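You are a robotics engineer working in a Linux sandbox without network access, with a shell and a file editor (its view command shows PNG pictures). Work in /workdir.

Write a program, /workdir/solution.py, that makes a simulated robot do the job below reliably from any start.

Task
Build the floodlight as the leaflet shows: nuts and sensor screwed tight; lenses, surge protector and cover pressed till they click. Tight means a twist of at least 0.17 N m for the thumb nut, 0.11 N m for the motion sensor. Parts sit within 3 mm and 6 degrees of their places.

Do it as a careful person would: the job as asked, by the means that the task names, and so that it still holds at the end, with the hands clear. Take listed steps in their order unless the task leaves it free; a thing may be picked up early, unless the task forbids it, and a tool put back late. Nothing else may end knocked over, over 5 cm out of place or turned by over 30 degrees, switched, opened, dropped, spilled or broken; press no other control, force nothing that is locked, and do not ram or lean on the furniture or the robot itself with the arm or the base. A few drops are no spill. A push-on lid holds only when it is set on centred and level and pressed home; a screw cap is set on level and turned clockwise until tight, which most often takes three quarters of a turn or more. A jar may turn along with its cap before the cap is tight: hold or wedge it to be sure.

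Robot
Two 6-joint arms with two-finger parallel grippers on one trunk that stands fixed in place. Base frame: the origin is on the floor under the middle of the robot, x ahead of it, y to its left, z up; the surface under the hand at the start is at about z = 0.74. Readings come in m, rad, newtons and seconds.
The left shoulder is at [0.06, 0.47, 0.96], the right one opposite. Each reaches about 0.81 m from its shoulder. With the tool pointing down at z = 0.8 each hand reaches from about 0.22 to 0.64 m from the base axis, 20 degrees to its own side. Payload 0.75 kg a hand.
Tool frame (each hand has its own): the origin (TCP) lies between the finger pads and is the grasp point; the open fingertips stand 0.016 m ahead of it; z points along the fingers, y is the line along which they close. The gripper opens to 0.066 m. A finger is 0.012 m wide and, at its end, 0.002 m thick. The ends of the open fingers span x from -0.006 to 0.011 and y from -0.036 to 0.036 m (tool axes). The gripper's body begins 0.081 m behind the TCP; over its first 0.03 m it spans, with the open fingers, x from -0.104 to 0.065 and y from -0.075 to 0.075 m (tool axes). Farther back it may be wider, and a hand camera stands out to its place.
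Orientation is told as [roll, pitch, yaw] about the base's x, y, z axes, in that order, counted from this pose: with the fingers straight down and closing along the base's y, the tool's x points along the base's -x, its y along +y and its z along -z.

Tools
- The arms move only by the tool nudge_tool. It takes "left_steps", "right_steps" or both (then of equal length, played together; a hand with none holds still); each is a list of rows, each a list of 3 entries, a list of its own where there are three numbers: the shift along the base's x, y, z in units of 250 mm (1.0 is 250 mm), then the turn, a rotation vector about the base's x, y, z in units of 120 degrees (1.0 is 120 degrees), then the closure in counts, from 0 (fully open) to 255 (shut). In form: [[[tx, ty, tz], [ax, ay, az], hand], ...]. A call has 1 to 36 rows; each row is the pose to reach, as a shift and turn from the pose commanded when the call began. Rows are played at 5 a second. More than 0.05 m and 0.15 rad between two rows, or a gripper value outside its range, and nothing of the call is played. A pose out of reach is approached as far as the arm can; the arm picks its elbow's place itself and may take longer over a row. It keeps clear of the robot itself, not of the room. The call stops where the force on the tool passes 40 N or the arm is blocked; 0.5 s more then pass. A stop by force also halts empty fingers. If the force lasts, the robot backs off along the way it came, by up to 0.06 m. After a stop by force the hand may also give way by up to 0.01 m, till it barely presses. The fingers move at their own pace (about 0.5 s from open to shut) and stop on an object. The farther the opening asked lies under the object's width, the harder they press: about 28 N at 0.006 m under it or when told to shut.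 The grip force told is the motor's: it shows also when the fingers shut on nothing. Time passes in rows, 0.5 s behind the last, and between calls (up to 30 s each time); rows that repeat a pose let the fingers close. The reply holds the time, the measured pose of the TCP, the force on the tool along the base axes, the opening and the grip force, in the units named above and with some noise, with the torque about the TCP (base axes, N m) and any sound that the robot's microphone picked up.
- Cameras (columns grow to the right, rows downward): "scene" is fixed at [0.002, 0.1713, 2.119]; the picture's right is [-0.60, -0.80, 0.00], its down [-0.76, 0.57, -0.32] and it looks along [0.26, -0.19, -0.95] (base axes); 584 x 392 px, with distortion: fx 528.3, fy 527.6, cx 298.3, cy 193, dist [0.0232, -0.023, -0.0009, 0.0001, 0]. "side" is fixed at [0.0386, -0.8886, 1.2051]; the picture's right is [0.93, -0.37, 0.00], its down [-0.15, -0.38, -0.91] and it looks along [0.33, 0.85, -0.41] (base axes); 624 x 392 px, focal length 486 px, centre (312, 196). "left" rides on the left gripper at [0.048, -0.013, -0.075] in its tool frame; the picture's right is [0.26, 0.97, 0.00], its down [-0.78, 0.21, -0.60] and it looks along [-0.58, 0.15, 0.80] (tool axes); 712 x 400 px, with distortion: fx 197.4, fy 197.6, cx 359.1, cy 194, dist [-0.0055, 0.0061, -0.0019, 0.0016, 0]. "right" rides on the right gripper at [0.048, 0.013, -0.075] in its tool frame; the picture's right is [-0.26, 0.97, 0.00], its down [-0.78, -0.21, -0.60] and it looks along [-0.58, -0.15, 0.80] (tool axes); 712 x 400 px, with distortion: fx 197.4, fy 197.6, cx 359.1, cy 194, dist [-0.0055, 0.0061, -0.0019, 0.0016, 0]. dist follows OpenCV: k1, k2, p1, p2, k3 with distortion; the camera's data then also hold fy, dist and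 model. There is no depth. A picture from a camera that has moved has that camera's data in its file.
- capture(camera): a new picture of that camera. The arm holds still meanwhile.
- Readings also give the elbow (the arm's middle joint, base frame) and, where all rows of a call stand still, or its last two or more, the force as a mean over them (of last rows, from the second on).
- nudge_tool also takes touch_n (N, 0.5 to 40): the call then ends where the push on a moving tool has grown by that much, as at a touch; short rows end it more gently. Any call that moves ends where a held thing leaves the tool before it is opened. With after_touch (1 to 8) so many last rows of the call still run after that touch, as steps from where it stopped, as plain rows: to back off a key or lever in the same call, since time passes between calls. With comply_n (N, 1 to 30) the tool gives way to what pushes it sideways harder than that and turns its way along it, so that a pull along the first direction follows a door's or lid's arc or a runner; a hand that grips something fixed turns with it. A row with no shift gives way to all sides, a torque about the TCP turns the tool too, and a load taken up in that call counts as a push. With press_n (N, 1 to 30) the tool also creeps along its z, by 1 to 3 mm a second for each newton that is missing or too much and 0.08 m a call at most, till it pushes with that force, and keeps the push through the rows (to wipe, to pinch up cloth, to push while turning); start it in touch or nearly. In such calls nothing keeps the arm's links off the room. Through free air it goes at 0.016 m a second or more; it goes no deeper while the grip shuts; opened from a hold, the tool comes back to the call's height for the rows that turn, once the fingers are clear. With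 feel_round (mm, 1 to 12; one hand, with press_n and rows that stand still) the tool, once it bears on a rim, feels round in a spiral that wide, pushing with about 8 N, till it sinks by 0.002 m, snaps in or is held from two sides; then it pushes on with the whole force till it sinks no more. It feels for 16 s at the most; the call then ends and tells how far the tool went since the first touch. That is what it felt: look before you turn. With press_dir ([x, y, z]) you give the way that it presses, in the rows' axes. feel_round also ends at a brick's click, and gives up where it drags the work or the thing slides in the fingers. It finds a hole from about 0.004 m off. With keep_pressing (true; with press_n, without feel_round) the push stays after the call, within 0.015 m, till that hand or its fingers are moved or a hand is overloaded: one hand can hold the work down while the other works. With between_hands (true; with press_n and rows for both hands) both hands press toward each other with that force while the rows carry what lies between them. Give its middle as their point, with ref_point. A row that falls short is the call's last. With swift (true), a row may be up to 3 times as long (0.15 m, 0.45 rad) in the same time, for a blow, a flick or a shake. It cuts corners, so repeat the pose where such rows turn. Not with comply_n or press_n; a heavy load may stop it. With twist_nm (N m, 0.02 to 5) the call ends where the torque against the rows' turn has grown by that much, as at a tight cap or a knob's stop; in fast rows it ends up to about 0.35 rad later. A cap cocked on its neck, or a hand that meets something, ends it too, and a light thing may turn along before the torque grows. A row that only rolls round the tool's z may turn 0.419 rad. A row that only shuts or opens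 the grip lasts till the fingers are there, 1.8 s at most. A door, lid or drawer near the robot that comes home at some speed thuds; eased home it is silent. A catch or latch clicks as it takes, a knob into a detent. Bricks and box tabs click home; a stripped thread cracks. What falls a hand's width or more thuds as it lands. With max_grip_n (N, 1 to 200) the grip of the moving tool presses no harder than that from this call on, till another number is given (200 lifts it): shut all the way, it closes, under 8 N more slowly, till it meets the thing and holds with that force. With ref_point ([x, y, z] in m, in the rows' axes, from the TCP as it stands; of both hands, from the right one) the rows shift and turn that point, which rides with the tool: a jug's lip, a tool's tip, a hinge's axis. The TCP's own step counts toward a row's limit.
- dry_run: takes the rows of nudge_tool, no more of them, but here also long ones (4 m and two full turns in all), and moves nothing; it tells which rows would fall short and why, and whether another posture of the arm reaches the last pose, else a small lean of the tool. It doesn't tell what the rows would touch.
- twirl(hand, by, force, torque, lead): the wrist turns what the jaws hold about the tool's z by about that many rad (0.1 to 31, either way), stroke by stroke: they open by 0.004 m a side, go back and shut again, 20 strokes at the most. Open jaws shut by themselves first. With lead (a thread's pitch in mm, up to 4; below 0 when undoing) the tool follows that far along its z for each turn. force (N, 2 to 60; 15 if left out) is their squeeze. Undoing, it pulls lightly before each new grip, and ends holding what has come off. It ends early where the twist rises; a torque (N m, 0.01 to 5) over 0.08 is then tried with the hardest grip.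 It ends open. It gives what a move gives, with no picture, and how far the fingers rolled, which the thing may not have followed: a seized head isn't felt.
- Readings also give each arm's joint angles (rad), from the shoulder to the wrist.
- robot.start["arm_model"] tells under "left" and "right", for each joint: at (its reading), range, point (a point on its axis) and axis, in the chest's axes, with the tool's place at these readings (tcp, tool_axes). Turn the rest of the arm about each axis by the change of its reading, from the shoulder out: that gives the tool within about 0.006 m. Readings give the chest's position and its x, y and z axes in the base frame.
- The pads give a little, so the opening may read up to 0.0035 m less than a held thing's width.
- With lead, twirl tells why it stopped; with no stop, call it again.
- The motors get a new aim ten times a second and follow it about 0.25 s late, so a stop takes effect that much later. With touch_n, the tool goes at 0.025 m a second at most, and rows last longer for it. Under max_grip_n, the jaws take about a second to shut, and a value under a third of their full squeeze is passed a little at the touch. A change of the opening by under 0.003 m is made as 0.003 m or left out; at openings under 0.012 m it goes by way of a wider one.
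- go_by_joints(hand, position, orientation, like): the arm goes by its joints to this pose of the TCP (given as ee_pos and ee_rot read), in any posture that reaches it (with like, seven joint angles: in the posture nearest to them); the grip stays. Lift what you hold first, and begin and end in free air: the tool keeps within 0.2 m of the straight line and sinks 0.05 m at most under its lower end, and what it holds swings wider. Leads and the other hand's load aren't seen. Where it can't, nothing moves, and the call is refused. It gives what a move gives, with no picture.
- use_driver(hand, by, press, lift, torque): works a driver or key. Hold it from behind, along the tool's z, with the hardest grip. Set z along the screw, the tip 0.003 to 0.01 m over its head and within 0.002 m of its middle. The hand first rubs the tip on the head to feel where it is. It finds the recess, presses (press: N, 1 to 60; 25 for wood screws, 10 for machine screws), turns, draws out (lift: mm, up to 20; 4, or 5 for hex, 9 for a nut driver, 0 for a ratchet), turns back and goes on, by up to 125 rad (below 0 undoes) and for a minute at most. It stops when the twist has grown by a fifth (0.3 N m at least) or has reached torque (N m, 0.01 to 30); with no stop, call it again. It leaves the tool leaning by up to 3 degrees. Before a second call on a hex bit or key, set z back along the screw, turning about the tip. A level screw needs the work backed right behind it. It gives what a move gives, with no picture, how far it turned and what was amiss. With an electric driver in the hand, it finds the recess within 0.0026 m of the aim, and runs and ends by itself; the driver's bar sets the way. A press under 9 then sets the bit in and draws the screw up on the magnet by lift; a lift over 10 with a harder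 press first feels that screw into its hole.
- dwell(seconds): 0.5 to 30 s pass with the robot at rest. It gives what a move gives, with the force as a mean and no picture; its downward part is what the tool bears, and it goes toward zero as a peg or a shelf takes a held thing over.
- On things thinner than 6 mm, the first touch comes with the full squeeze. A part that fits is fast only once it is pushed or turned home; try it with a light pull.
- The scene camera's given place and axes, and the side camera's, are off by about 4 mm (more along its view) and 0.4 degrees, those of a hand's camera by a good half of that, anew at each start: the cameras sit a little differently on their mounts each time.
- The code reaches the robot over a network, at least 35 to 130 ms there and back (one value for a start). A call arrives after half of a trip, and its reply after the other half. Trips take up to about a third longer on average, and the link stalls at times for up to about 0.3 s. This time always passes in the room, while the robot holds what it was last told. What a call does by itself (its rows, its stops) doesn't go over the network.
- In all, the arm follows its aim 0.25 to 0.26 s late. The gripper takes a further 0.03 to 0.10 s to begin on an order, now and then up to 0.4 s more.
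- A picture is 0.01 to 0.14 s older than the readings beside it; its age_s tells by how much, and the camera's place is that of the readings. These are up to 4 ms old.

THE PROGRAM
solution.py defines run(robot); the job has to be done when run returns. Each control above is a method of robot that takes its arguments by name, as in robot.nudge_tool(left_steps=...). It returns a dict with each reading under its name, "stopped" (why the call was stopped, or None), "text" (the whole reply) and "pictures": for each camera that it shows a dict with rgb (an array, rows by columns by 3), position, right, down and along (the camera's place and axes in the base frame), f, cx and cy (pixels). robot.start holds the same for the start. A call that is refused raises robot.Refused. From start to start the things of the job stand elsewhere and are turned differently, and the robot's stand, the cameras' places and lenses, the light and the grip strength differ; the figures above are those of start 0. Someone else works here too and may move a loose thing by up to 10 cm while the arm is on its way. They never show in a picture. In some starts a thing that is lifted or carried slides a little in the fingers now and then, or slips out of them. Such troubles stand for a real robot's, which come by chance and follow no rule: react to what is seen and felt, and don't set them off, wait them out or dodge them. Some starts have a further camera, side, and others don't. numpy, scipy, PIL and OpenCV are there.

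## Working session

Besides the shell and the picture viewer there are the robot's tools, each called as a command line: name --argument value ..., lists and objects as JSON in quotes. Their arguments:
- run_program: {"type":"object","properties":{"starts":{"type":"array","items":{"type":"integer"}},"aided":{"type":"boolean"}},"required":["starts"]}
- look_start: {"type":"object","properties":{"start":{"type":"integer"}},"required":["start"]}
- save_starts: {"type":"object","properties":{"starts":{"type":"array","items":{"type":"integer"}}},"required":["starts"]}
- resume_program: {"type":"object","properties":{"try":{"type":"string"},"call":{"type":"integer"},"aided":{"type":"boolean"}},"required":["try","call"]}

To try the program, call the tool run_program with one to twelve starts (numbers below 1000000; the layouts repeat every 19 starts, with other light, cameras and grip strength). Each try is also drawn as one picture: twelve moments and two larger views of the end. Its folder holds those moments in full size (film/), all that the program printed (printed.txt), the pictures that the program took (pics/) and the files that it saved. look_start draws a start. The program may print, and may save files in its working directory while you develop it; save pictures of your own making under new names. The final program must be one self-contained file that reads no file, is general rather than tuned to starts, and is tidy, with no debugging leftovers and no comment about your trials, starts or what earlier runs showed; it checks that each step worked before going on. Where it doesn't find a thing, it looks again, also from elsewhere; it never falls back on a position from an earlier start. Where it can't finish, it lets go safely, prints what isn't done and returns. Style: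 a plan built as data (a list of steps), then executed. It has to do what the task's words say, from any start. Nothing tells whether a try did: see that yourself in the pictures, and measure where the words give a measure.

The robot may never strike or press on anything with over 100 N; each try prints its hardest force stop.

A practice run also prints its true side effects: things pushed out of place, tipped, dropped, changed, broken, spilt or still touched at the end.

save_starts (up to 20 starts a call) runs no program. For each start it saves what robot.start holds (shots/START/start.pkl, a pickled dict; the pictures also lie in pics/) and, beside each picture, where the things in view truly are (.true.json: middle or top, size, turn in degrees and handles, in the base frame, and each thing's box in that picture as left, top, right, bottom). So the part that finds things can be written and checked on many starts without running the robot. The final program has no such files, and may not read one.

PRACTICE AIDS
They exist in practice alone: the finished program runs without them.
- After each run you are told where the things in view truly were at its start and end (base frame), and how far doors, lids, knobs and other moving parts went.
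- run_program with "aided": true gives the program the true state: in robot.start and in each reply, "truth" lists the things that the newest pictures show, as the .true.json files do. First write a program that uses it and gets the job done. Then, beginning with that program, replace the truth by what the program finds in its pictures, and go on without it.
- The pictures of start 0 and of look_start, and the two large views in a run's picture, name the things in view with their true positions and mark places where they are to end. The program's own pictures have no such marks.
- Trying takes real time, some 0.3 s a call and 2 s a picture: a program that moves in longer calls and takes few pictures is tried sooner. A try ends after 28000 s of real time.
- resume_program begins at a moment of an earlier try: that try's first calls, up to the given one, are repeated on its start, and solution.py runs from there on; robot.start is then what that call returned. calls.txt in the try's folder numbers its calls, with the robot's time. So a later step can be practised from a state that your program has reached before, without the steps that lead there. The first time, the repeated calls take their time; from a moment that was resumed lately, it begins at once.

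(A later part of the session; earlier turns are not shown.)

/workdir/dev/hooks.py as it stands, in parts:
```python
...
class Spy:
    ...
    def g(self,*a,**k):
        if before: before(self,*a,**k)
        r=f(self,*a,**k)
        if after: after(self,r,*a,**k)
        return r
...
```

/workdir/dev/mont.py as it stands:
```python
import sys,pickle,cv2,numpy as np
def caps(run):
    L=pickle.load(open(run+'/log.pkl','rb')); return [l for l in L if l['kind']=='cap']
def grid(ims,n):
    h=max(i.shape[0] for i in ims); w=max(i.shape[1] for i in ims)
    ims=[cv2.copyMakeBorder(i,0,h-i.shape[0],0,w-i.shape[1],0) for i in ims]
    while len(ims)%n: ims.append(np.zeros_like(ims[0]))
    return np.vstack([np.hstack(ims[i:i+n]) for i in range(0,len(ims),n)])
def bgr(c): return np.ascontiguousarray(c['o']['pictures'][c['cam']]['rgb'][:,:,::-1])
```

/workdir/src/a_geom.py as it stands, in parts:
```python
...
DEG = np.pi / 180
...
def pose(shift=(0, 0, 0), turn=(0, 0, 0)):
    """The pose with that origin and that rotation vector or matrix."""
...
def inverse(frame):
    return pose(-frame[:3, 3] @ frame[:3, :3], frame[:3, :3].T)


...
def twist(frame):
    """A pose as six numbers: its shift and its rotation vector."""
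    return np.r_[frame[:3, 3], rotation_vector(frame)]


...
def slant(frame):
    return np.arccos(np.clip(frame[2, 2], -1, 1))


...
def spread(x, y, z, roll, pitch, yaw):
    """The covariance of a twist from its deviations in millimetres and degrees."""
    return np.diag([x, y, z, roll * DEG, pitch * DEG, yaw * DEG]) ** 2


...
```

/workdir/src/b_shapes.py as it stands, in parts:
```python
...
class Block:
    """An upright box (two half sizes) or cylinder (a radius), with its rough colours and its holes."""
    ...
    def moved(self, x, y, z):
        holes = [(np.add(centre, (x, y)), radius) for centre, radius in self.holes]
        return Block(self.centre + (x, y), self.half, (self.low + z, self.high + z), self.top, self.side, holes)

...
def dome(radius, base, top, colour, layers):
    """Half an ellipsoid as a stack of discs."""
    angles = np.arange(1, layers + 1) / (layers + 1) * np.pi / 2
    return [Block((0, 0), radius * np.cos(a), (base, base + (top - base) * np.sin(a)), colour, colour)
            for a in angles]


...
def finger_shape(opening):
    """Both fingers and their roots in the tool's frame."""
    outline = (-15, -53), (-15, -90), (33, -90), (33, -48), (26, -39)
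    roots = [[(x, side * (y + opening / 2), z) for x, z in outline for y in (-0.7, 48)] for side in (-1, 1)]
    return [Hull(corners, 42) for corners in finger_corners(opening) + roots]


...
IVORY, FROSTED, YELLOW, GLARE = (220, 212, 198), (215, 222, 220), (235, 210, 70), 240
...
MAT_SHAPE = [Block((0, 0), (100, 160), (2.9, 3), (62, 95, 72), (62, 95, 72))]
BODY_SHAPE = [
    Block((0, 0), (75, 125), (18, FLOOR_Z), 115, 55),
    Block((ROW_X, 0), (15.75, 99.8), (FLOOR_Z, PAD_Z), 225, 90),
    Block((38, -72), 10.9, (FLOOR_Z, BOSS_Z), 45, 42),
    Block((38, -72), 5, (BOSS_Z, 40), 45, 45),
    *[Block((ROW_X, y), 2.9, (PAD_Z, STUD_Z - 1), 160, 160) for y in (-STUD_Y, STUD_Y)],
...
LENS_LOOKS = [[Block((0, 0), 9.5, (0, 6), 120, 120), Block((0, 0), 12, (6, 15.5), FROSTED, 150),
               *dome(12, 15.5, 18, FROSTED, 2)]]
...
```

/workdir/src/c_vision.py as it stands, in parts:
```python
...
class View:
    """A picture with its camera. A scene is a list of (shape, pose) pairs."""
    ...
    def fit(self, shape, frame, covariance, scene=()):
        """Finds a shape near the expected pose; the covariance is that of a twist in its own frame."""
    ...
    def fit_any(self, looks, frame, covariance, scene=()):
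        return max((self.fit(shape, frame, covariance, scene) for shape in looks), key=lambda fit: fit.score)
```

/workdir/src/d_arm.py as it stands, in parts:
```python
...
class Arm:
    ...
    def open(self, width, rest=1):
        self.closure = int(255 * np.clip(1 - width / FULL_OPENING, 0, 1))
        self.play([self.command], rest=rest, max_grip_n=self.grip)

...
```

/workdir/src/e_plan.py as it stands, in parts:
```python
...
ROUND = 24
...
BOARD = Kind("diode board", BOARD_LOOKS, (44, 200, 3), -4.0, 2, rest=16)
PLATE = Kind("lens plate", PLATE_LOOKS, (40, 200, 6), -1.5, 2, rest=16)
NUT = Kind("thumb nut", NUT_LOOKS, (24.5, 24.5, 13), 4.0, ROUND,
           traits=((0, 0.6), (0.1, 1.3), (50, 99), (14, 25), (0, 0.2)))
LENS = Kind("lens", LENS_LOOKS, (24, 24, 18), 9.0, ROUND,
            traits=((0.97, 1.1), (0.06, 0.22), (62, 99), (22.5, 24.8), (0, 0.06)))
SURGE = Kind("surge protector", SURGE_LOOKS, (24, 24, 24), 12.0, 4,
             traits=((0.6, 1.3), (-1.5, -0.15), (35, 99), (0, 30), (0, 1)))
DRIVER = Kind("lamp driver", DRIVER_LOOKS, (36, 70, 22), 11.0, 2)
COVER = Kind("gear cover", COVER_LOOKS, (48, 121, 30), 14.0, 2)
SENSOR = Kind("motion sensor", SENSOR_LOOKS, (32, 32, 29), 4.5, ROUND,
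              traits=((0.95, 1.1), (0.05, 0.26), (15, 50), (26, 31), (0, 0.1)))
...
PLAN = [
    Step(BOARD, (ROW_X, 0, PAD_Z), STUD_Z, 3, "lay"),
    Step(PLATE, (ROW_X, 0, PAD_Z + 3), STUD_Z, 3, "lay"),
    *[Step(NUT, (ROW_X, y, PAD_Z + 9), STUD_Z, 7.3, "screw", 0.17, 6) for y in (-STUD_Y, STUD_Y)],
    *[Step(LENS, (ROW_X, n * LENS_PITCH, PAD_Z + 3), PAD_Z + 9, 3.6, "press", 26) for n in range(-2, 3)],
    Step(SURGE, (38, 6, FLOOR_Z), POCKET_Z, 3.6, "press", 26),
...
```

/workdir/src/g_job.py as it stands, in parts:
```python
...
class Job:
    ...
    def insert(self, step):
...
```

```bash
cd /workdir && sed -n 286,298p src/g_job.py; cat dev/lib.py dev/pic.py; ls dev runs | head -120; cat layouts.txt | head -40
```

```text
            thing = self.put_down(end.frame)
        self.mistakes.append(thing)
        raise Trouble(f"no hand can take the {step.kind.name} to its seat")

    def sight_seat(self, view, part):
        """Sees where the seat is now, with the step's part at about that pose; the body may have slid."""
        fit = self.sight_body(view, [(self.step.kind.looks[0], part)])
        if fit.score < 0.5:
            raise Trouble("the body isn't seen")
        local = inverse(self.body.pose) @ self.seat
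        self.seat = fit.pose @ level(*self.step.seat, np.round(heading(local) / (15 * DEG)) * 15 * DEG)
        self.body.pose = level(*fit.pose[:2, 3], TABLE, heading(fit.pose))

import glob,sys,pickle,json,os
sys.path.insert(0,'/workdir/dev')
for _f in sorted(glob.glob('/workdir/src/*.py')): exec(compile(open(_f).read(),_f,'exec'),globals())
from mont import grid,caps
np.set_printoptions(suppress=True,linewidth=200,precision=2)
def draw(view,items,scene=(),sc=2,crop=None,gamma=.8):
    im=cv2.resize((255*(view.rgb/255)**gamma).astype(np.uint8)[:,:,::-1],None,fx=sc,fy=sc,interpolation=cv2.INTER_CUBIC)
    for i,(sh,fr) in enumerate(items):
        e=view.edges(sh,fr,[x for j,x in enumerate(items) if j!=i]+list(scene))
        if not len(e.points): continue
        off,st=view.measure(e,2)
        for (x,y),r,s in zip(e.pixels,off,st): cv2.circle(im,(int((x+.5)*sc),int((y+.5)*sc)),1,(0,255,0) if abs(r)<.8 and s>4 else (0,0,255),-1)
    if crop is not None:
        x,y,w,h=crop; x=int(np.clip(x-w/2,0,view.rgb.shape[1]-w)); y=int(np.clip(y-h/2,0,view.rgb.shape[0]-h)); im=im[int(y*sc):int((y+h)*sc),int(x*sc):int((x+w)*sc)]
    return np.ascontiguousarray(im[::-1,::-1])
def start(s): return pickle.load(open(f'/workdir/shots/{s}/start.pkl','rb'))
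def truth(s):
    seen={}
    for f in glob.glob(f'/workdir/shots/{s}/pics/*.true.json'):
        for t in json.load(open(f))['things']: seen[t['name'],tuple(t['centre'])]=t
    return list(seen.values())
def nominal_mount(n):
    s=1 if n=='left' else -1
    return pose((47.7,-12.6*s,-75.15),rotation_vector(np.array([[.2562*s,.9666,0],[-.7755,.2056*s,-.5969],[-.577,.1529*s,.8023]]).T))
"""pic.py RUN n n n ... : pictures of these calls with the fits drawn (crop round the fit with c=SIZE)"""
import sys; sys.path.insert(0,'/workdir/dev')
from lib import *
K={k.name.split()[-1]:k for k in(BOARD,PLATE,NUT,LENS,SURGE,DRIVER,COVER,SENSOR)}
opt=dict(a.split('=') for a in sys.argv[1:] if '=' in a); ims=[]
for a in sys.argv[1:]:
    if '=' in a: continue
    if '_' in a: L=pickle.load(open(f'/workdir/runs/{a}/log.pkl','rb')); continue
    n=int(a); c=[l for l in L if l['kind']=='call' and l['n']==n][0]; cam,p=list(c['o']['pictures'].items())[0]; v=View(p)
    F=[l for l in L if l['kind']=='fit' and l['n']==n]; items=[]
    for f in F:
        v.pose=f['cam']
        if cam!='scene': v.foreground=[(finger_shape(f['opening']),f['tool'])]
        if f['shape']!='body': k,i=f['shape'].split('/'); items.append((K[k].looks[int(i)],f['pose']))
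    size=int(opt.get('c',0)); crop=(*v.project(items[-1][1][:3,3]),size,size*.75) if size and items else None
    im=draw(v,[] if 'raw' in opt else items,sc=float(opt.get('s',420/size if size else 1)),crop=crop); cv2.putText(im,a,(4,16),0,.6,(255,0,255),2); ims.append(im)
w=int(opt.get('w',3)); H=max(i.shape[0] for i in ims); W=max(i.shape[1] for i in ims)
out=np.zeros((H*-(-len(ims)//w),W*min(w,len(ims)),3),np.uint8)
for i,im in enumerate(ims): out[i//w*H:i//w*H+im.shape[0],i%w*W:i%w*W+im.shape[1]]=im
cv2.imwrite('/workdir/v/a.png',out)
dev:
an3.py
ba1.py
ba2.py
base0.py
bias.py
e1.py
e2.py
e3.py
e4.py
edge.py
err1.py
err2.py
fing.py
geo.py
hooks.py
ins.py
k1.py
k2.py
k3.py
lib.py
mont.py
o1.py
o2.py
o3.py
o4.py
o5.py
pic.py
plot.py
t1.py
t10.py
t11.py
t12.py
t13.py
t2.py
t3.py
t4.py
t5.py
t6.py
t7.py
t8.py
t9.py
x1.py
x2.py
x25.py
x26.py
x3.py
x4.py
x5.py
x6.py
x7.py

runs:
002_start0
003_start0
004_start0
005_start0
008_start0
009_start0
010_start0
011_start0
012_start0
013_start0
014_start0
015_start0
016_start0
017_start0
018_start0
019_start0
020_start0
021_start0
022_start0
022_start1
022_start2
022_start4
023_start1
023_start2
023_start4
024_start0
024_start1
024_start10
024_start11
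024_start2
024_start3
024_start4
024_start5
024_start6
024_start7
024_start8
024_start9
025_start0
026_start0
START 0 ['scene', 'right', 'left', 'side'] [0.3498, 0.039, 0.9569] [0.3386, -0.2445, 1.0761] [-0.0, 0.0, 0.9599] [('scene', (392, 584, 3), 528.3), ('right', (400, 712, 3), 197.4), ('left', (400, 712, 3), 197.4), ('side', (392, 624, 3), 486.4)]
    diode board [0.392, 0.252, 0.757] [0.2, 0.044, 0.003] 0.0 0 siscrile
    floodlight body [0.422, -0.001, 0.766] [0.268, 0.15, 0.047] -90.0 0 siscrile
    frosted lens [0.253, -0.408, 0.749] [0.024, 0.024, 0.018] 67.0 0 siscrile
    frosted lens [0.257, -0.066, 0.749] [0.024, 0.024, 0.018] 4.0 0 siscrile
    frosted lens [0.288, 0.159, 0.749] [0.024, 0.024, 0.018] 27.0 0 siscrile
    frosted lens [0.382, -0.37, 0.749] [0.024, 0.024, 0.018] 159.0 0 siscrile
    frosted lens [0.431, -0.465, 0.749] [0.024, 0.024, 0.018] -112.0 0 siscrile
    gear cover [0.347, -0.283, 0.755] [0.121, 0.048, 0.03] 158.0 0 siscrile
    lamp driver [0.348, -0.447, 0.751] [0.07, 0.036, 0.022] 45.0 0 siscrile
    leaflet [0.712, 0.074, 0.873] [0.42, 0.193, 0.265] -91.0 0 siscrile
    lens plate [0.392, 0.328, 0.759] [0.2, 0.04, 0.006] 0.0 0 siscrile
    motion sensor [0.638, -0.2, 0.755] [0.032, 0.032, 0.029] 79.0 0 siscrile
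    surge protector [0.591, -0.383, 0.752] [0.024, 0.024, 0.024] -111.0 0 siscrile
    thumb nut [0.241, 0.001, 0.746] [0.025, 0.025, 0.013] -111.0 0 siscrile
    thumb nut [0.553, 0.067, 0.746] [0.025, 0.025, 0.013] -136.0 0 siscrile
START 1 ['scene', 'right', 'left', 'side'] [0.3647, 0.2024, 1.0343] [0.3253, -0.1348, 1.0069] [0.0, 0.0001, 0.96] [('scene', (392, 584, 3), 528.3), ('right', (400, 712, 3), 197.4), ('left', (400, 712, 3), 197.4), ('side', (392, 624, 3), 538.5)]
    diode board [0.392, 0.352, 0.757] [0.2, 0.044, 0.003] 0.0 0 siscrile
    floodlight body [0.422, 0.099, 0.766] [0.268, 0.15, 0.047] -90.0 0 siscrile
    frosted lens [0.263, 0.047, 0.749] [0.024, 0.024, 0.018] -90.0 0 siscrile
    frosted lens [0.292, -0.111, 0.749] [0.024, 0.024, 0.018] 100.0 0 siscrile
    frosted lens [0.343, -0.116, 0.749] [0.024, 0.024, 0.018] -175.0 0 siscrile
    frosted lens [0.383, -0.274, 0.749] [0.024, 0.024, 0.018] -174.0 0 siscrile
    frosted lens [0.614, -0.136, 0.749] [0.024, 0.024, 0.018] 103.0 0 siscrile
    gear cover [0.476, -0.184, 0.755] [0.121, 0.048, 0.03] -113.0 0 siscrile
    lamp driver [0.456, -0.37, 0.751] [0.07, 0.036, 0.022] 161.0 0 siscrile
    lens plate [0.392, 0.428, 0.759] [0.2, 0.04, 0.006] 0.0 0 siscrile
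    motion sensor [0.234, -0.08, 0.755] [0.032, 0.032, 0.029] 114.0 0 siscrile
    surge protector [0.383, -0.381, 0.752] [0.024, 0.024, 0.024] -43.0 0 siscrile
    thumb nut [0.26, 0.1, 0.746] [0.025, 0.025, 0.013] 97.0 0 siscrile
    thumb nut [0.571, 0.079, 0.746] [0.025, 0.025, 0.013] -22.0 0 siscrile
START 2 ['scene', 'right', 'left', 'side'] [0.3615, 0.2095, 1.0238] [0.3351, -0.1095, 1.0179] [0.0001, 0.0, 0.9599] [('scene', (392, 584, 3), 422.9), ('right', (400, 712, 3), 197.4), ('left', (400, 712, 3), 197.4), ('side', (392, 624, 3), 538.5)]
    diode board [0.395, 0.357, 0.757] [0.2, 0.044, 0.003] 0.0 0 siscrile
    floodlight body [0.422, 0.099, 0.766] [0.268, 0.15, 0.047] -90.0 0 siscrile
    frosted lens [0.239, 0.133, 0.749] [0.024, 0.024, 0.018] -146.0 0 siscrile
    frosted lens [0.266, 0.074, 0.749] [0.024, 0.024, 0.018] -7.0 0 siscrile
    frosted lens [0.274, -0.153, 0.749] [0.024, 0.024, 0.018] -96.0 0 siscrile
    frosted lens [0.407, -0.189, 0.749] [0.024, 0.024, 0.018] -26.0 0 siscrile
    frosted lens [0.524, -0.135, 0.749] [0.024, 0.024, 0.018] 159.0 0 siscrile
    gear cover [0.608, -0.235, 0.755] [0.121, 0.048, 0.03] -95.0 0 siscrile
```

View /workdir/start0/pics/000_side.png

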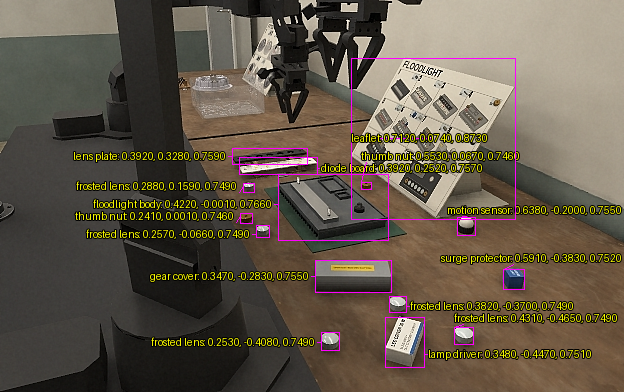

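```bash
cd /workdir && python3 dev/pic.py 024_start1 344 346 372 403 024_start3 315 368 024_start7 323 024_start9 467 c=100 w=4 s=4 && cp v/a.png v/b.png && python3 dev/pic.py 024_start1 344 346 372 403 024_start3 315 368 024_start7 323 024_start9 467 c=100 w=4 s=4 raw=1 && python3 -c "
import cv2,numpy as np
cv2.imwrite('v/a.png',np.vstack([cv2.imread('v/a.png'),cv2.imread('v/b.png')]))"
```

```text
(no output)
```

View /workdir/v/a.png

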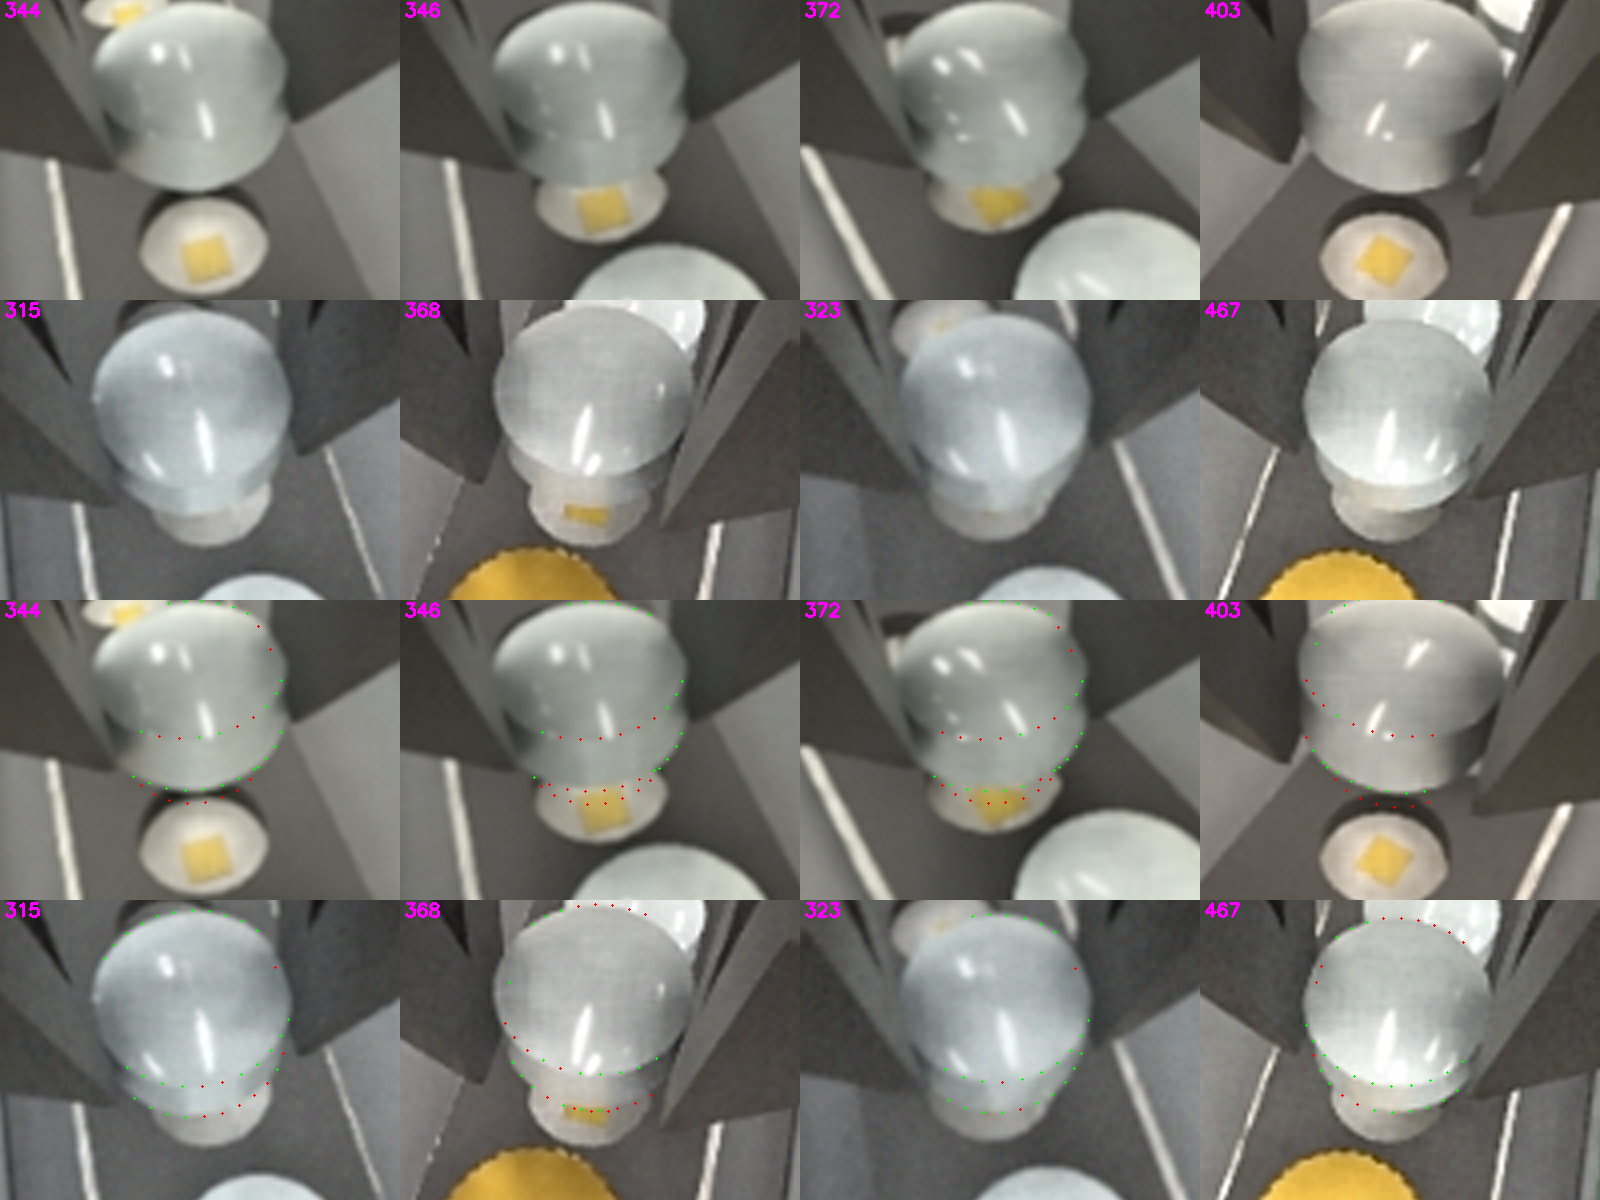

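```bash
cd /workdir && cat dev/ins.py | head -40; python3 dev/ins.py 024 nut | cut -c1-200 | head -50; for s in 0 1 3 6 7 8 9 10 11; do echo -n "start $s snaps: "; grep -c "snap" runs/024_start$s/log.txt; done; grep -h "TEXT" runs/024_start*/log.txt | sed -e 's/^ *[0-9]* *[0-9.]* *//' -e 's/[0-9.]\+/N/g' | sort | uniq -c | sort -rn | cut -c1-260 | head -20; nproc
```

```text
import sys,glob,re,numpy as np
out={}
for d in sorted(glob.glob(f'/workdir/runs/{sys.argv[1]}_*')):
    kind=None; seq=None
    for l in open(d+'/log.txt'):
        w=l.split()
        if 'STEP' in w: kind=' '.join(w[4:]); inserting=False
        if 'held' in w: inserting=True
        if 'PICK' in w: inserting=False
        m=re.search(r' st (\d+) \[(.*?)\].*z (\S+) true \[(.*?)\]',l)
        if m and inserting and int(m[1])>0:
            v=np.array(m[2].split(),float); t=np.array(m[4].split(),float)
            if seq is None: seq=[d.split('start')[1]+':'+w[0]]; out.setdefault(kind,[]).append(seq)
            seq.append('%s%.1f/%.1f%s'%('' if m[1]=='1' else 'F'+m[1]+':',np.hypot(*v[:2]),v[2],'t%d'%t[3] if t[3]>2 else ''))
        else: seq=None
for k,S in out.items():
    if len(sys.argv)>2 and not any(a in k for a in sys.argv[2:]): continue
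    print(k)
    for s in S: print('  ',*s)
thumb nut
   0:94 0.0/-0.8 0.2/7.0 0.3/7.0 F4:0.3/7.0
   0:200 1.0/-0.2 0.7/5.3 0.6/5.3 F4:0.6/5.2
   1:117 1.3/-2.9 1.1/4.9 1.0/4.9 F4:0.8/4.5
   1:227 0.4/-1.7 0.5/6.2 0.5/6.1 F4:0.6/5.3 0.8/5.1 F4:1.0/4.0 1.1/3.8 F4:1.1/3.5
   10:150 1.1/0.1 0.5/5.4 0.5/5.3 F4:0.5/5.2
   10:233 0.5/-3.0 0.4/4.9 0.4/4.9 F4:0.3/5.0
   11:96 0.3/-1.9 0.6/5.6 0.8/5.5 F4:0.8/5.4
   11:193 2.0/-0.0 1.8/7.5 1.7/7.3 F4:1.7/6.9
   3:95 0.9/-1.7 1.0/4.7 1.0/4.8 F4:1.0/4.7
   3:179 0.4/-1.5 0.2/5.7 0.2/5.6 F4:0.3/5.6
   4:103 1.0/-1.0 1.4/6.9 1.6/6.9 F4:1.8/6.6
   4:143 0.9/-2.9 1.0/4.9 1.0/4.8 F4:1.2/4.6
   5:166 1.8/-1.3 1.5/4.6 1.3/4.5 F4:1.3/4.4
   6:96 1.0/-0.1 0.7/6.3 0.9/6.2 F4:1.0/5.9
   6:185 1.3/-0.2 0.3/6.6 0.2/5.8 0.2/5.8 F4:0.2/5.8
   7:121 0.3/-0.8 0.2/5.3 0.1/5.2 F4:0.1/5.2
   7:213 0.6/-0.8 0.6/5.7 0.6/5.7 F4:0.7/5.7
   8:112 0.8/-0.0 0.7/4.5 0.8/4.5 F4:0.8/4.4
   8:228 0.9/-0.4 0.9/4.7 0.9/4.7 F4:1.0/4.8
   9:107 2.0/-1.4 0.8/6.4 0.4/4.2 0.4/4.2 F4:0.4/4.1
   9:204 1.3/1.7 2.5/7.6 3.3/7.3t4 F4:5.3/5.6t13 6.5/4.7t19 6.8/3.7t22 6.9/3.7t22 F4:7.8/2.8t28 7.7/2.8t28 F4:7.6/2.7t28
   9:246 0.8/-1.9 0.5/4.3 0.4/4.2 F4:0.4/4.1
start 0 snaps: 2
start 1 snaps: 7
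start 3 snaps: 7
start 6 snaps: 4
start 7 snaps: 7
start 8 snaps: 7
start 9 snaps: 7
start 10 snaps: 7
start 11 snaps: 7
     70 TEXT nudge_tool None ['stops so far: N, the hardest at N N']
     55 TEXT nudge_tool None ['heard: snap']
      5 TEXT nudge_tool stopped in row N (left hand): the held thing left the tool; the commanded pose is now the measured one ['stopped in row N (left hand): the held thing left the tool; the commanded pose is now the measured one']
      4 TEXT nudge_tool stopped in row N (left hand): the force on the tool passed its limit at N N (the readings are from after the stop); the commanded pose is now the measured one ['stops so far: N, the hardest at N N', 'stopped in row N (left hand): the fo
      4 TEXT go_by_joints None ['stops so far: N, the hardest at N N']
      1 TEXT nudge_tool stopped in row N (right hand): the held thing left the tool; the commanded pose is now the measured one ['stopped in row N (right hand): the held thing left the tool; the commanded pose is now the measured one']
      1 TEXT nudge_tool None ['heard: pop']
2
```

```bash
cd /workdir && grep -n -B8 -A4 "heard: pop" runs/024_start*/log.txt | sed -e 's/  */ /g' | cut -c1-220
cat > dev/refit.py <<'EOF'
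"""helpers to fit logged pictures again"""
import sys; sys.path.insert(0,'/workdir/dev')
from lib import *
import lib
K={k.name.split()[-1]:k for k in(BOARD,PLATE,NUT,LENS,SURGE,DRIVER,COVER,SENSOR)}
def cases(run,name,why):
    for d in sorted(glob.glob(f'/workdir/runs/{run}*')):
        L=pickle.load(open(d+'/log.pkl','rb')); C={l['n']:l for l in L if l['kind']=='call'}
        for f in L:
            if f['kind']=='fit' and f['shape'].split('/')[0]==name and why in f['why']:
                cam,p=list(C[f['n']]['o']['pictures'].items())[0]
                yield dict(f,tag=d.split('start')[1]+':%d'%f['n'],pic=p,camname=cam,truth=C[f['n']]['o'].get('truth',[]))
def setup(f):
    v=View(f['pic']); v.pose=f['cam']
    if f['camname']!='scene': v.foreground=[(finger_shape(f['opening']),f['tool'])]
    asm=list(BODY_SHAPE)+[b.moved(*PLAN[i].seat) for i in f['done'] for b in PLAN[i].kind.looks[0]]
    return v,asm
EOF
cat > dev/r1.py <<'EOF'
from refit import *
S={w:list(cases('024','lens',w)) for w in('sight_part','find','inspect')}
pickle.dump(S,open('/tmp/lens.pkl','wb')); print({k:len(v) for k,v in S.items()})
EOF
cd dev && python3 r1.py
```

```text
runs/024_start8/log.txt-750- 587 849.4 st 1 [-0.4 -0.3 2.2 0.2] e [-2 -2 10 -4 -1 2] F [-7 7 8] z 25.1 true [ -1.5 4.6 -1.1 1. -90. ]
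runs/024_start8/log.txt-751- 588 850.4 st 4 [-0.7 -0.1 1.6 -0.1] e [-2 -8 8 -2 -6 -3] F [ 8 -8 13] z 24.5 true [ -1.2 4.3 -0.5 1. -90. ]
runs/024_start8/log.txt-752- 589 851.2 st 1 [-0.8 -0.1 2.1 -0.2] e [-3 2 7 0 3 -7] F [-14 14 6] z 25.1 true [ -1.1 4.3 -1.1 1. -91. ]
runs/024_start8/log.txt-753- 590 852.0 st 4 [-0.8 -0.1 1.6 -0.3] e [-3 -7 2 1 3 -8] F [ 4 -5 12] z 24.5 true [ -1.1 4.3 -0.5 1. -91. ]
runs/024_start8/log.txt-754- 591 853.2 st 12 [-0.1 0.2 -0. -0.1] e [ -3 -25 -3 3 -9 -11] F [-1 1 16] z 24.5 true [ -2. 4.1 -0.5 1. -91. ]
runs/024_start8/log.txt-755- 592 854.4 TEXT nudge_tool None ['heard: snap']
runs/024_start8/log.txt-756- 592 854.4 st 18 [-0. 0.2 -0.3 -0.1] e [ -2 -34 -14 3 -12 -11] F [ 1 0 21] z 24.2 true [ -2. 3.8 -1.2 1. -91. ]
runs/024_start8/log.txt-757- 593 856.0 st 0 [-0.1 -0.3 -0.3 0.1] e [-2 13 9 -4 1 -8] F [ 8 -7 3] z 23.9 true [ -1.9 4.1 -0.9 1. -91. ]
runs/024_start8/log.txt:758: 594 857.4 TEXT nudge_tool None ['heard: pop']
runs/024_start8/log.txt-759- 594 857.4 open (54.800000000000004,) 54.80 0.10
runs/024_start8/log.txt-760- 595 859.3 mv l [465. 35. 836.] miss [-0.5 -0.6 -3.3 0. 0.2 -0.2] e [ 2 41 13 3 -1 -4]
runs/024_start8/log.txt-761- 596 859.3 fit body 0.90 [ 0. -0.3 -0.2 0. 0.3 -0.2]
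runs/024_start8/log.txt-762- 596 859.3 fit cover/0 0.96 [-0.6 0.4 1.2 -0.1 0.7 -0.3]
{'sight_part': 113, 'find': 119, 'inspect': 41}
```

```bash
cd /workdir/dev && cat > r2.py <<'EOF'
from refit import *
S=pickle.load(open('/tmp/lens.pkl','rb'))
def trial(name,shape):
    out=[name]
    for w,F in S.items():
        R=[]
        for f in F[::2]:
            v,asm=setup(f); sc=[(asm,f['body'])]+([(MAT_SHAPE,f['mat'])])
            r=v.fit(shape,f['frame'],f['cov'],sc); d=twist(inverse(f['pose'])@r.pose)
            R.append([r.score,*d[:3],r.pose[2,3]-f['frame'][2,3]])
        R=np.array(R); out+=[w,np.percentile(R[:,0],[0,10,50]).round(2),R[:,1:].mean(0).round(1),R[:,4].std().round(2)]
    print(*out)
if __name__=='__main__':
  trial('old',LENS_LOOKS[0])
  for side in(150,185,205):
    trial('nopeg %d'%side,[Block((0,0),7,(0,6),120,120),Block((0,0),12,(6,15.5),FROSTED,side),*dome(12,15.5,18,FROSTED,2)])
EOF
time python3 r2.py; cd ..; python3 - <<'EOF'
import pickle
S=pickle.load(open('/tmp/lens.pkl','rb'))
print([f['tag'] for f in S['find']][::8]); print([f['tag'] for f in S['inspect']][::5])
EOF
```

```text
old sight_part [0.32 0.54 0.64] [ 0.   0.   0.  -0.1] 0.23 find [0.2  0.52 0.93] [ 0.   0.   0.  -0.3] 0.37 inspect [0.77 0.8  0.89] [0.  0.  0.  0.3] 0.37
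nopeg 150 sight_part [0.32 0.57 0.67] [ 0.  -0.   0.  -0.1] 0.24 find [0.21 0.52 0.96] [-0.  -0.   0.  -0.3] 0.37 inspect [0.77 0.8  0.89] [0.  0.  0.  0.3] 0.37
nopeg 185 sight_part [0.36 0.56 0.67] [ 0.  -0.   0.  -0.1] 0.24 find [0.22 0.56 0.94] [-0.  -0.1  0.  -0.3] 0.37 inspect [0.74 0.77 0.87] [-0.  -0.   0.   0.3] 0.37
nopeg 205 sight_part [0.41 0.57 0.7 ] [ 0.  -0.   0.  -0.1] 0.24 find [0.2  0.59 0.94] [-0.  -0.  -0.  -0.3] 0.37 inspect [0.72 0.75 0.85] [-0.  -0.   0.   0.3] 0.37
['0:280', '0:386', '0:655', '1:362', '10:336', '10:432', '11:390', '3:284', '6:283', '6:333', '6:404', '7:316', '8:301', '8:404', '9:379']
['0:300', '1:459', '10:422', '11:411', '3:357', '6:425', '7:419', '8:456', '9:483']
real	0m58.947s
user	0m55.435s
sys	0m3.694s
```

```bash
cd /workdir && python3 dev/ins.py 024 cover driver surge plate sensor | cut -c1-150; python3 dev/ins.py 024 | sed -n '/^lens$/,/^surge/p' | awk '{ if (NF>5 || $NF !~ /\/[012]\./) print }' | cut -c1-170
```

```text
lens plate
   0:69 1.3/-1.4 0.9/7.0 1.1/1.6 1.0/1.5 F4:0.9/1.4
   1:75 0.1/-0.9 0.4/6.9 0.3/0.9 0.3/0.8 F4:0.8/0.6
   10:119 2.1/1.5 1.6/13.9 1.7/13.9 F4:1.7/13.8
   10:127 1.1/-3.3 0.8/5.1 0.8/0.4 0.8/0.4 F4:0.4/0.2
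   11:70 1.7/-0.6 1.8/8.1 1.8/3.1 1.4/2.9 F4:0.9/2.7
   3:68 1.2/-3.6 1.3/3.8 0.5/1.3 0.4/1.2 F4:0.3/1.2
   4:78 0.7/-1.8 0.6/5.2 1.1/2.9 1.1/2.9 F4:1.2/2.8
   5:79 1.4/0.2 1.5/14.0 1.5/14.0 F4:1.6/13.9
   5:91 1.7/0.5 2.4/14.0 2.3/14.0 F4:2.4/14.0
   5:104 0.7/0.4 1.0/10.9 1.3/7.1 1.9/5.0 1.8/3.1 1.9/3.0 F4:1.9/3.0
   5:120 1.5/0.1 1.5/13.8 1.6/13.7 F4:0.4/6.0t3 0.2/3.1 0.2/3.1 F4:0.6/3.0
   6:69 0.5/-3.6 0.4/2.5 0.2/2.1 F4:0.3/2.0
   7:72 1.1/-2.2 1.6/7.5t4 1.9/7.5t4 F4:1.9/7.5t4
   7:85 0.8/-1.1t3 0.7/6.6t3 0.7/3.6 0.9/3.3 F4:0.9/3.3
   7:92 1.5/-1.9t3 0.6/6.8 0.3/4.1 0.4/2.9 0.4/2.8 F4:0.5/2.8
   8:79 2.1/0.4 2.6/14.2 2.8/14.2 F4:3.0/14.2
   8:89 1.6/-4.2 1.0/3.1 0.6/2.9 F4:0.4/2.9
   9:76 1.8/-2.8 0.3/5.3 0.6/2.4 0.6/2.4 F4:0.6/2.3
surge protector
   1:535 0.3/-0.4 0.8/0.9 1.1/0.8 F4:1.1/0.6
   1:539 F12:0.6/-1.4
   10:472 2.2/1.9 3.0/6.5 3.1/6.5 F4:3.2/6.4
   10:484 0.6/2.1 1.2/5.2 0.9/1.4 1.0/1.3 F4:0.9/0.6 0.9/0.8 F4:1.2/0.4
   10:491 F12:0.4/-1.1
   11:484 1.3/-1.2 1.7/0.4 1.7/0.3
   11:487 F12:0.4/-1.3
   3:405 0.1/-1.6 0.5/1.0 0.4/-0.3 F12:0.4/-0.5
   3:409 F18:0.3/-0.6
   7:438 1.4/-0.6 0.3/4.9 1.2/2.3 1.3/1.4 1.3/0.5 1.3/0.4 F4:1.2/-0.4 F12:0.1/-0.4
   7:446 F18:0.5/-1.2
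   8:479 1.8/0.8 0.9/6.0 0.3/5.2 0.3/2.6 0.3/1.8 0.3/1.7 F4:0.4/1.1 0.2/1.0 F4:0.4/1.0 F12:0.4/-0.1 F18:0.4/0.1
   8:490 F24:0.3/-1.1
   9:520 2.1/1.7 1.1/4.3 1.2/1.2 1.1/0.9 F4:1.0/0.0 F12:0.1/-0.4
   9:526 F18:0.4/-1.0
lamp driver
   1:583 1.4/-1.1 1.0/-0.6
   10:512 0.5/-1.3 0.3/-0.2
   11:529 0.3/-2.1 0.9/-1.0
   3:446 1.6/-1.6 1.2/2.9t4 1.3/2.7t4 F4:1.2/-0.8
   7:490 1.2/-0.5 0.7/-0.3
   8:528 2.3/0.5 3.7/6.2 4.0/6.0 F4:4.0/5.7
   8:534 1.4/-0.6 1.5/5.3 1.2/4.6 1.2/4.2t3 F4:1.1/2.5t6 1.0/2.5t6 F4:0.9/2.5t6
   9:548 0.6/1.8 0.8/5.5 0.8/5.4 F4:1.7/1.8 1.7/1.3 F4:1.7/1.1
gear cover
   1:632 1.1/-3.7 2.7/9.1 0.6/2.2 1.3/2.0 F4:1.2/1.5 F12:0.2/-0.3
   1:638 F18:0.2/-1.2
   10:538 0.6/-3.8 2.0/12.8 3.1/8.7 2.0/8.3 F4:0.9/3.7 0.5/2.4 0.6/2.2 F4:0.5/1.6 0.4/1.7 F4:0.2/1.3 F12:0.2/-0.5
   10:549 F18:0.4/-0.8
   11:582 2.4/-4.3 1.6/13.2 1.8/8.2 1.8/7.1 1.8/7.1 F4:1.3/6.9 F12:0.5/-0.2 F18:0.1/-0.3 F24:0.2/-0.4
   3:487 2.1/-4.7 4.1/9.5 1.2/3.3 0.7/1.9 0.6/1.8 F4:0.5/1.7 F12:0.5/-0.7
   3:494 F18:0.3/-0.9
   7:547 2.2/-6.0 1.6/11.5 1.2/5.0 1.6/2.4 1.5/2.3 F4:1.6/2.0 F12:0.6/-0.9
   7:554 F18:0.8/-1.3
   8:583 3.1/-6.3 2.5/10.2 0.8/4.7 0.5/2.4 0.5/2.2 F4:0.7/1.6 0.8/2.1 F4:0.8/1.6 F12:0.2/-0.0
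   8:592 F18:0.2/-0.3
   9:588 0.8/0.6 0.5/21.8 3.1/15.9 5.1/9.6 3.1/7.5 2.2/7.4 F4:1.1/5.4 1.0/3.7 1.1/3.5 F4:0.8/1.9 1.0/2.0 F4:0.8/1.9 F12:0.3/-1.0 F18:0.1/-0.3
   9:602 F24:0.9/-0.8
motion sensor
   1:666 0.6/-1.3 0.3/6.1 0.3/6.1 F4:0.1/6.0
   10:568 0.4/1.2 0.5/7.6 0.6/6.0 0.5/6.0 F4:0.5/5.9
   11:646 0.3/-2.8 0.1/5.8 0.4/5.8 F4:0.3/5.8
   3:537 0.9/-0.7 0.6/6.0 0.5/6.0 F4:0.5/5.8
   7:574 0.5/0.8 0.4/7.5 0.8/5.3 1.0/5.2 F4:1.0/5.1
   8:612 0.5/-0.8 0.7/6.9 0.6/6.9 F4:0.6/6.8
   9:644 2.2/1.6 2.4/10.0 1.9/9.8 F4:0.6/8.9 0.0/8.2 0.3/7.8 F4:0.2/7.2
lens
   0:296 F12:0.7/-1.2
   0:324 F12:0.4/-1.2
   0:353 2.5/-0.7 2.2/5.2 1.9/5.1 F4:0.5/3.8t9 0.3/3.5t10 F4:0.1/3.2t12 F12:0.7/-0.9t16 F18:0.1/-0.2t16 F24:0.1/-0.3t16
   0:403 3.4/15.3t3 2.9/21.4t4 2.6/21.2t4 F4:2.2/21.1t4
   0:416 2.5/14.4t5 2.4/20.2t5 2.4/20.2t5 F4:1.8/20.3t6
   0:429 3.2/14.1t5 3.3/20.2t5 3.3/20.2t5 F4:3.2/20.1t5
   0:442 3.0/14.1t5 2.4/20.3t5 1.8/20.1t5 F4:1.6/20.0t5
   0:455 2.1/14.2t5 2.0/20.2t5 2.0/20.2t5 F4:1.8/19.8t5
   0:468 3.6/13.9t6 3.9/19.8t6 3.9/19.9t6 F4:3.8/19.8t6
   0:474 0.7/13.3t5 0.6/7.9t5 0.5/3.2t5 0.6/1.3t5 0.6/1.3t5 F4:0.4/1.3t5
   0:503 4.1/14.7 4.0/20.8 3.6/20.9 F4:3.1/21.1
   0:516 3.6/14.7 3.0/20.8 2.4/20.7t3 F4:2.2/20.6t3
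   0:529 3.7/14.4t4 3.7/20.5t4 3.7/20.4t4 F4:4.1/20.2t5
   0:542 2.2/14.0t5 2.0/20.2t5 1.9/20.2t5 F4:1.7/20.1t5
   0:555 1.8/14.0t5 1.8/20.1t5 1.8/20.1t5 F4:2.0/19.9t5
   0:568 3.1/13.9t6 3.0/19.9t6 2.8/19.9t6 F4:2.7/19.9t23
   0:574 1.1/11.9t5 1.0/5.8t5 0.9/1.7t5 1.0/1.7t5 F4:1.2/1.6t5
   0:602 3.9/14.0t7 3.4/20.2t7 2.7/20.3t8 F4:2.9/20.3t8
   0:637 3.4/14.6t7 3.4/20.6t7 3.1/20.5t7 F4:3.0/20.4t7
   0:644 1.5/9.4t8 0.7/3.9t8 0.5/2.7t7 1.0/2.6t7 F4:1.0/2.6t7
   0:672 2.5/13.9t12 2.1/20.2t12 1.9/20.2t12 F4:1.8/20.1t12
   0:679 2.1/14.8t11 2.6/10.9t11 2.7/7.0t11 2.9/3.5t11 2.5/2.8t11 2.3/2.8t11 F4:2.2/2.7t11
   0:709 3.2/14.1t9 2.6/20.2t9 2.1/20.4t9 F4:1.8/20.1t9
   0:716 0.5/16.7t9 0.6/13.5t9 0.5/9.9t9 1.5/4.8t9 2.3/2.8t9 1.9/2.8t9 F4:1.3/2.6t9
   1:323 1.3/-1.6 0.9/0.9 1.3/0.8 F4:1.9/0.4 F12:0.3/-0.1
   1:328 F18:0.2/-1.1
   1:350 0.9/-0.4 0.6/1.9 0.5/0.3 F12:0.1/-0.4
   1:354 F18:0.1/-1.2
   1:375 0.9/-2.7 0.4/3.1 0.5/3.0 F4:0.3/1.9 0.3/0.5 0.4/0.5 F4:0.9/0.4
   1:382 F12:0.0/-1.1
   1:408 1.3/-1.2 0.5/4.5 0.8/4.6 F4:1.0/4.5
   1:418 1.0/-1.7 0.9/4.0 1.0/3.9 F4:1.3/3.8
   1:427 0.3/-0.6 1.3/4.2 1.2/4.1 F4:1.3/4.0
   1:440 2.2/-1.2 1.6/3.7 1.5/3.7 F4:1.3/3.6 F12:0.1/-0.0 F18:0.1/-0.1 F24:0.0/-0.0
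   1:490 F12:0.4/-1.2
   10:323 0.5/0.1 1.3/2.0 1.1/1.5 F4:1.0/1.3 F12:0.1/-0.3
   10:328 F18:0.2/-1.0
   10:353 0.3/-0.1 0.2/1.5 0.3/1.1 F4:0.2/1.0 F12:0.0/0.1
   10:358 F18:0.3/-1.1
   10:383 0.1/-0.8 0.5/1.3 0.5/1.3 F4:0.7/1.0 F12:0.1/-0.2
   10:388 F18:0.5/-0.9
   10:413 1.8/-2.6 0.6/0.3 0.6/0.3 F4:0.4/0.0 F12:0.1/-0.1
   10:418 F18:0.3/-1.0
   10:446 0.2/-0.2 0.5/1.2 0.5/1.1 F4:0.5/1.0 F12:0.1/-0.3
   10:451 F18:0.7/-0.8
   11:324 F12:0.7/-0.9
   11:353 F12:0.3/-0.7
   11:374 0.2/-0.1 1.5/2.5 1.6/0.6 1.6/0.5 F4:1.6/0.4 F12:0.1/-0.3
   11:380 F18:0.6/-1.1
   11:407 F12:0.3/-1.2
   11:449 F12:0.4/-0.8
   3:274 F12:0.4/-1.4
   3:300 F12:0.5/-1.5
   3:323 1.0/-1.5 0.5/0.5 0.5/0.4 F4:0.5/0.3 F12:0.1/-0.3
   3:328 F18:0.4/-0.8
   3:348 1.4/-1.2 0.4/1.4 0.3/1.3 F4:0.4/1.3 F12:0.1/-0.4
   3:353 F18:0.1/-1.0
   3:372 1.6/-1.7 0.7/1.6 0.6/1.6 F4:0.5/1.6 F12:0.1/-0.4 F18:0.0/-0.0
   6:297 F12:0.6/-1.0
   6:356 0.8/0.2 0.4/2.0 0.4/1.9 F4:0.4/1.8 F12:0.4/-0.1
   6:361 F18:0.3/-1.0
   6:381 0.2/0.8 0.3/2.4 0.3/1.9 F4:0.3/1.9 F12:0.2/-0.0
   6:386 F18:0.6/-0.8
   6:418 0.8/-3.2 0.2/-0.2 F12:0.1/-0.4
   6:421 F18:0.4/-1.0
   7:301 1.9/-1.0 1.1/1.4 1.1/1.4 F4:1.0/1.3 F12:0.0/-0.3
   7:306 F18:0.2/-1.1
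   7:326 0.9/-1.0 0.7/1.5 0.5/1.4 F4:0.5/1.3 F12:0.0/-0.4
   7:331 F18:0.3/-1.7
   7:353 1.6/-0.2 1.4/4.5 1.3/4.4 F4:0.7/1.6 0.9/1.8 F4:0.9/1.7
   7:359 F12:0.4/-1.2
   7:380 0.8/0.0 0.4/2.1 0.7/1.0 0.7/1.0 F4:0.7/0.8 F12:0.1/-0.2
   7:386 F18:0.7/-1.0
   7:415 F12:0.6/-1.1
   8:320 F12:0.6/-1.0
   8:341 0.4/-0.2 0.3/2.2 0.3/2.0 F4:1.0/0.9 1.0/0.9 F4:0.9/0.9
   8:347 F12:0.4/-1.4
   8:389 1.1/-1.6 0.4/1.4 0.4/0.7 0.5/0.7 F4:0.5/0.7
   8:394 F12:0.4/-1.2
   8:423 F12:0.4/-1.1
   8:452 F12:0.2/-1.1
   9:337 F12:0.6/-0.9
   9:364 1.7/-2.1 0.7/1.8 0.6/1.3 F4:0.4/1.1 F12:0.1/-0.4
   9:369 F18:0.4/-1.1
   9:394 1.0/1.1 0.7/2.4 0.4/0.4 0.5/0.4 F4:0.4/0.3
   9:399 F12:0.3/-0.8
   9:446 2.0/0.7 1.7/4.0 1.6/3.0 1.6/2.9 F4:0.8/0.3 F12:0.1/-0.3
   9:452 F18:0.4/-1.0
   9:471 0.3/0.5 0.2/3.5 0.4/2.3 0.4/2.1 F4:0.8/0.7 0.7/0.8 F4:0.6/0.7 F12:0.1/-0.4
   9:479 F18:0.4/-0.6
surge protector
```

```bash
cd /workdir/dev && cat > r3.py <<'EOF'
from refit import *
LENS.looks=[[Block((0,0),7,(0,6),120,120),Block((0,0),12,(6,15.5),FROSTED,195),*dome(12,15.5,18,FROSTED,2)]]
for name in('lens','nut','sensor','protector'):
    kind=K[name]; R=[]
    for f in cases('024',name,'sight_part'):
        v,asm=setup(f); sc=[(asm,f['body'])]
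        r0=v.fit_any(kind.looks,f['frame'],f['cov'],sc)
        lever=np.eye(6); lever[1,3]=kind.tips+4
        r=v.fit_any(kind.looks,f['frame'],lever@spread(.4,2.5,2.5,7,.5,.5 if kind.turns<ROUND else .01)@lever.T,sc); d=twist(inverse(r0.pose)@r.pose)
        c=[t for t in f['truth'] if t['name'].endswith(kind.name)]; t=min(c,key=lambda t:np.linalg.norm(np.array(t['centre'])*1000-r.pose[:3,3]-(0,0,9)))
        R.append([r0.score,r.score,*d[1:3],d[3]/DEG,slant(r.pose)/DEG,t['tilt']])
        if abs(d[3])>4*DEG or t['tilt']>4: print(f['tag'],np.round(R[-1],2))
    R=np.array(R); g=R[R[:,-1]<3]; print(name,len(g),g.mean(0),g.std(0))
EOF
time python3 r3.py
```

```text
0:434 [ 0.59  0.67 -1.04  0.19 -3.23  3.32  5.  ]
0:447 [ 0.55  0.67 -1.13  0.35 -3.52  3.56  5.  ]
0:460 [ 0.57  0.65 -1.09  0.52 -3.39  3.42  5.  ]
0:547 [ 0.63  0.71 -1.01  0.22 -3.4   3.36  5.  ]
0:560 [ 0.55  0.66 -1.32  0.66 -3.85  3.94  5.  ]
0:607 [ 0.5   0.74 -1.32  0.26 -5.82  5.89  7.  ]
0:642 [ 0.49  0.72 -0.97  0.05 -6.04  5.85  7.  ]
0:677 [ 0.39  0.64 -0.74 -0.1  -9.34  9.11 11.  ]
0:714 [ 0.45  0.56 -0.63 -0.04 -6.97  6.93  8.  ]
1:318 [0.59 0.41 0.02 0.48 6.78 6.11 1.  ]
1:478 [ 0.73  0.56  1.08  0.76 11.18 11.11  1.  ]
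11:370 [ 0.82  0.58  2.37  1.02 20.95 20.77  0.  ]
11:372 [ 0.74  0.33  0.44  0.78 12.   12.02  0.  ]
11:399 [ 0.71  0.54  0.94  2.3  13.79 13.66  1.  ]
3:343 [ 0.71  0.77  0.79  2.14 14.38 13.8   2.  ]
3:345 [ 0.69  0.6   1.16  1.46 14.67 14.67  2.  ]
3:370 [ 0.65  0.54 -0.66  2.06 10.62 10.45  1.  ]
7:321 [ 0.71  0.54 -1.01  1.5   5.06  4.62  1.  ]
8:383 [0.58 0.46 0.63 0.71 9.47 8.76 1.  ]
8:409 [ 0.84  0.54  2.17 -0.16 13.3  12.6   0.  ]
8:411 [ 0.82  0.65  2.36  0.8  17.74 17.11  0.  ]
9:384 [ 0.77  0.63  2.34  0.96 17.62 17.52  0.  ]
9:386 [ 0.75  0.58  1.25  2.02 14.97 14.99  0.  ]
9:437 [ 0.76  0.57  1.03  1.97 13.66 13.08  1.  ]
9:439 [ 0.78  0.67  2.18  1.3  17.59 17.48  0.  ]
lens 101 [ 0.7   0.67  0.56 -0.1   3.02  2.96  0.61] [0.09 0.12 0.63 0.77 4.81 4.71 0.6 ]
0:196 [ 0.68  0.82  0.99 -0.51  5.18  5.37  1.  ]
0:198 [ 0.68  0.83  0.83 -0.41  4.72  4.17  0.  ]
5:161 [ 0.82  0.94  1.29 -0.89  4.43  4.86  1.  ]
5:163 [ 0.81  0.89  1.21 -0.75  4.8   4.64  0.  ]
7:204 [ 0.66  0.84  1.02 -0.8   5.01  5.15  0.  ]
7:206 [ 0.63  0.81  0.94 -0.51  4.8   4.62  0.  ]
nut 44 [ 0.79  0.88  0.64 -0.34  3.06  3.06  0.48] [0.07 0.04 0.28 0.28 1.05 1.02 0.62]
sensor 14 [ 0.88  0.88 -0.23  0.1  -0.7   1.42  0.79] [0.02 0.02 0.07 0.14 0.18 0.33 0.41]
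protector 15 [ 0.92  0.92  0.13 -0.39  0.02  0.71  0.8 ] [0.04 0.05 0.16 0.48 0.26 0.38 0.54]
real	0m58.475s
user	0m55.952s
sys	0m2.412s
```

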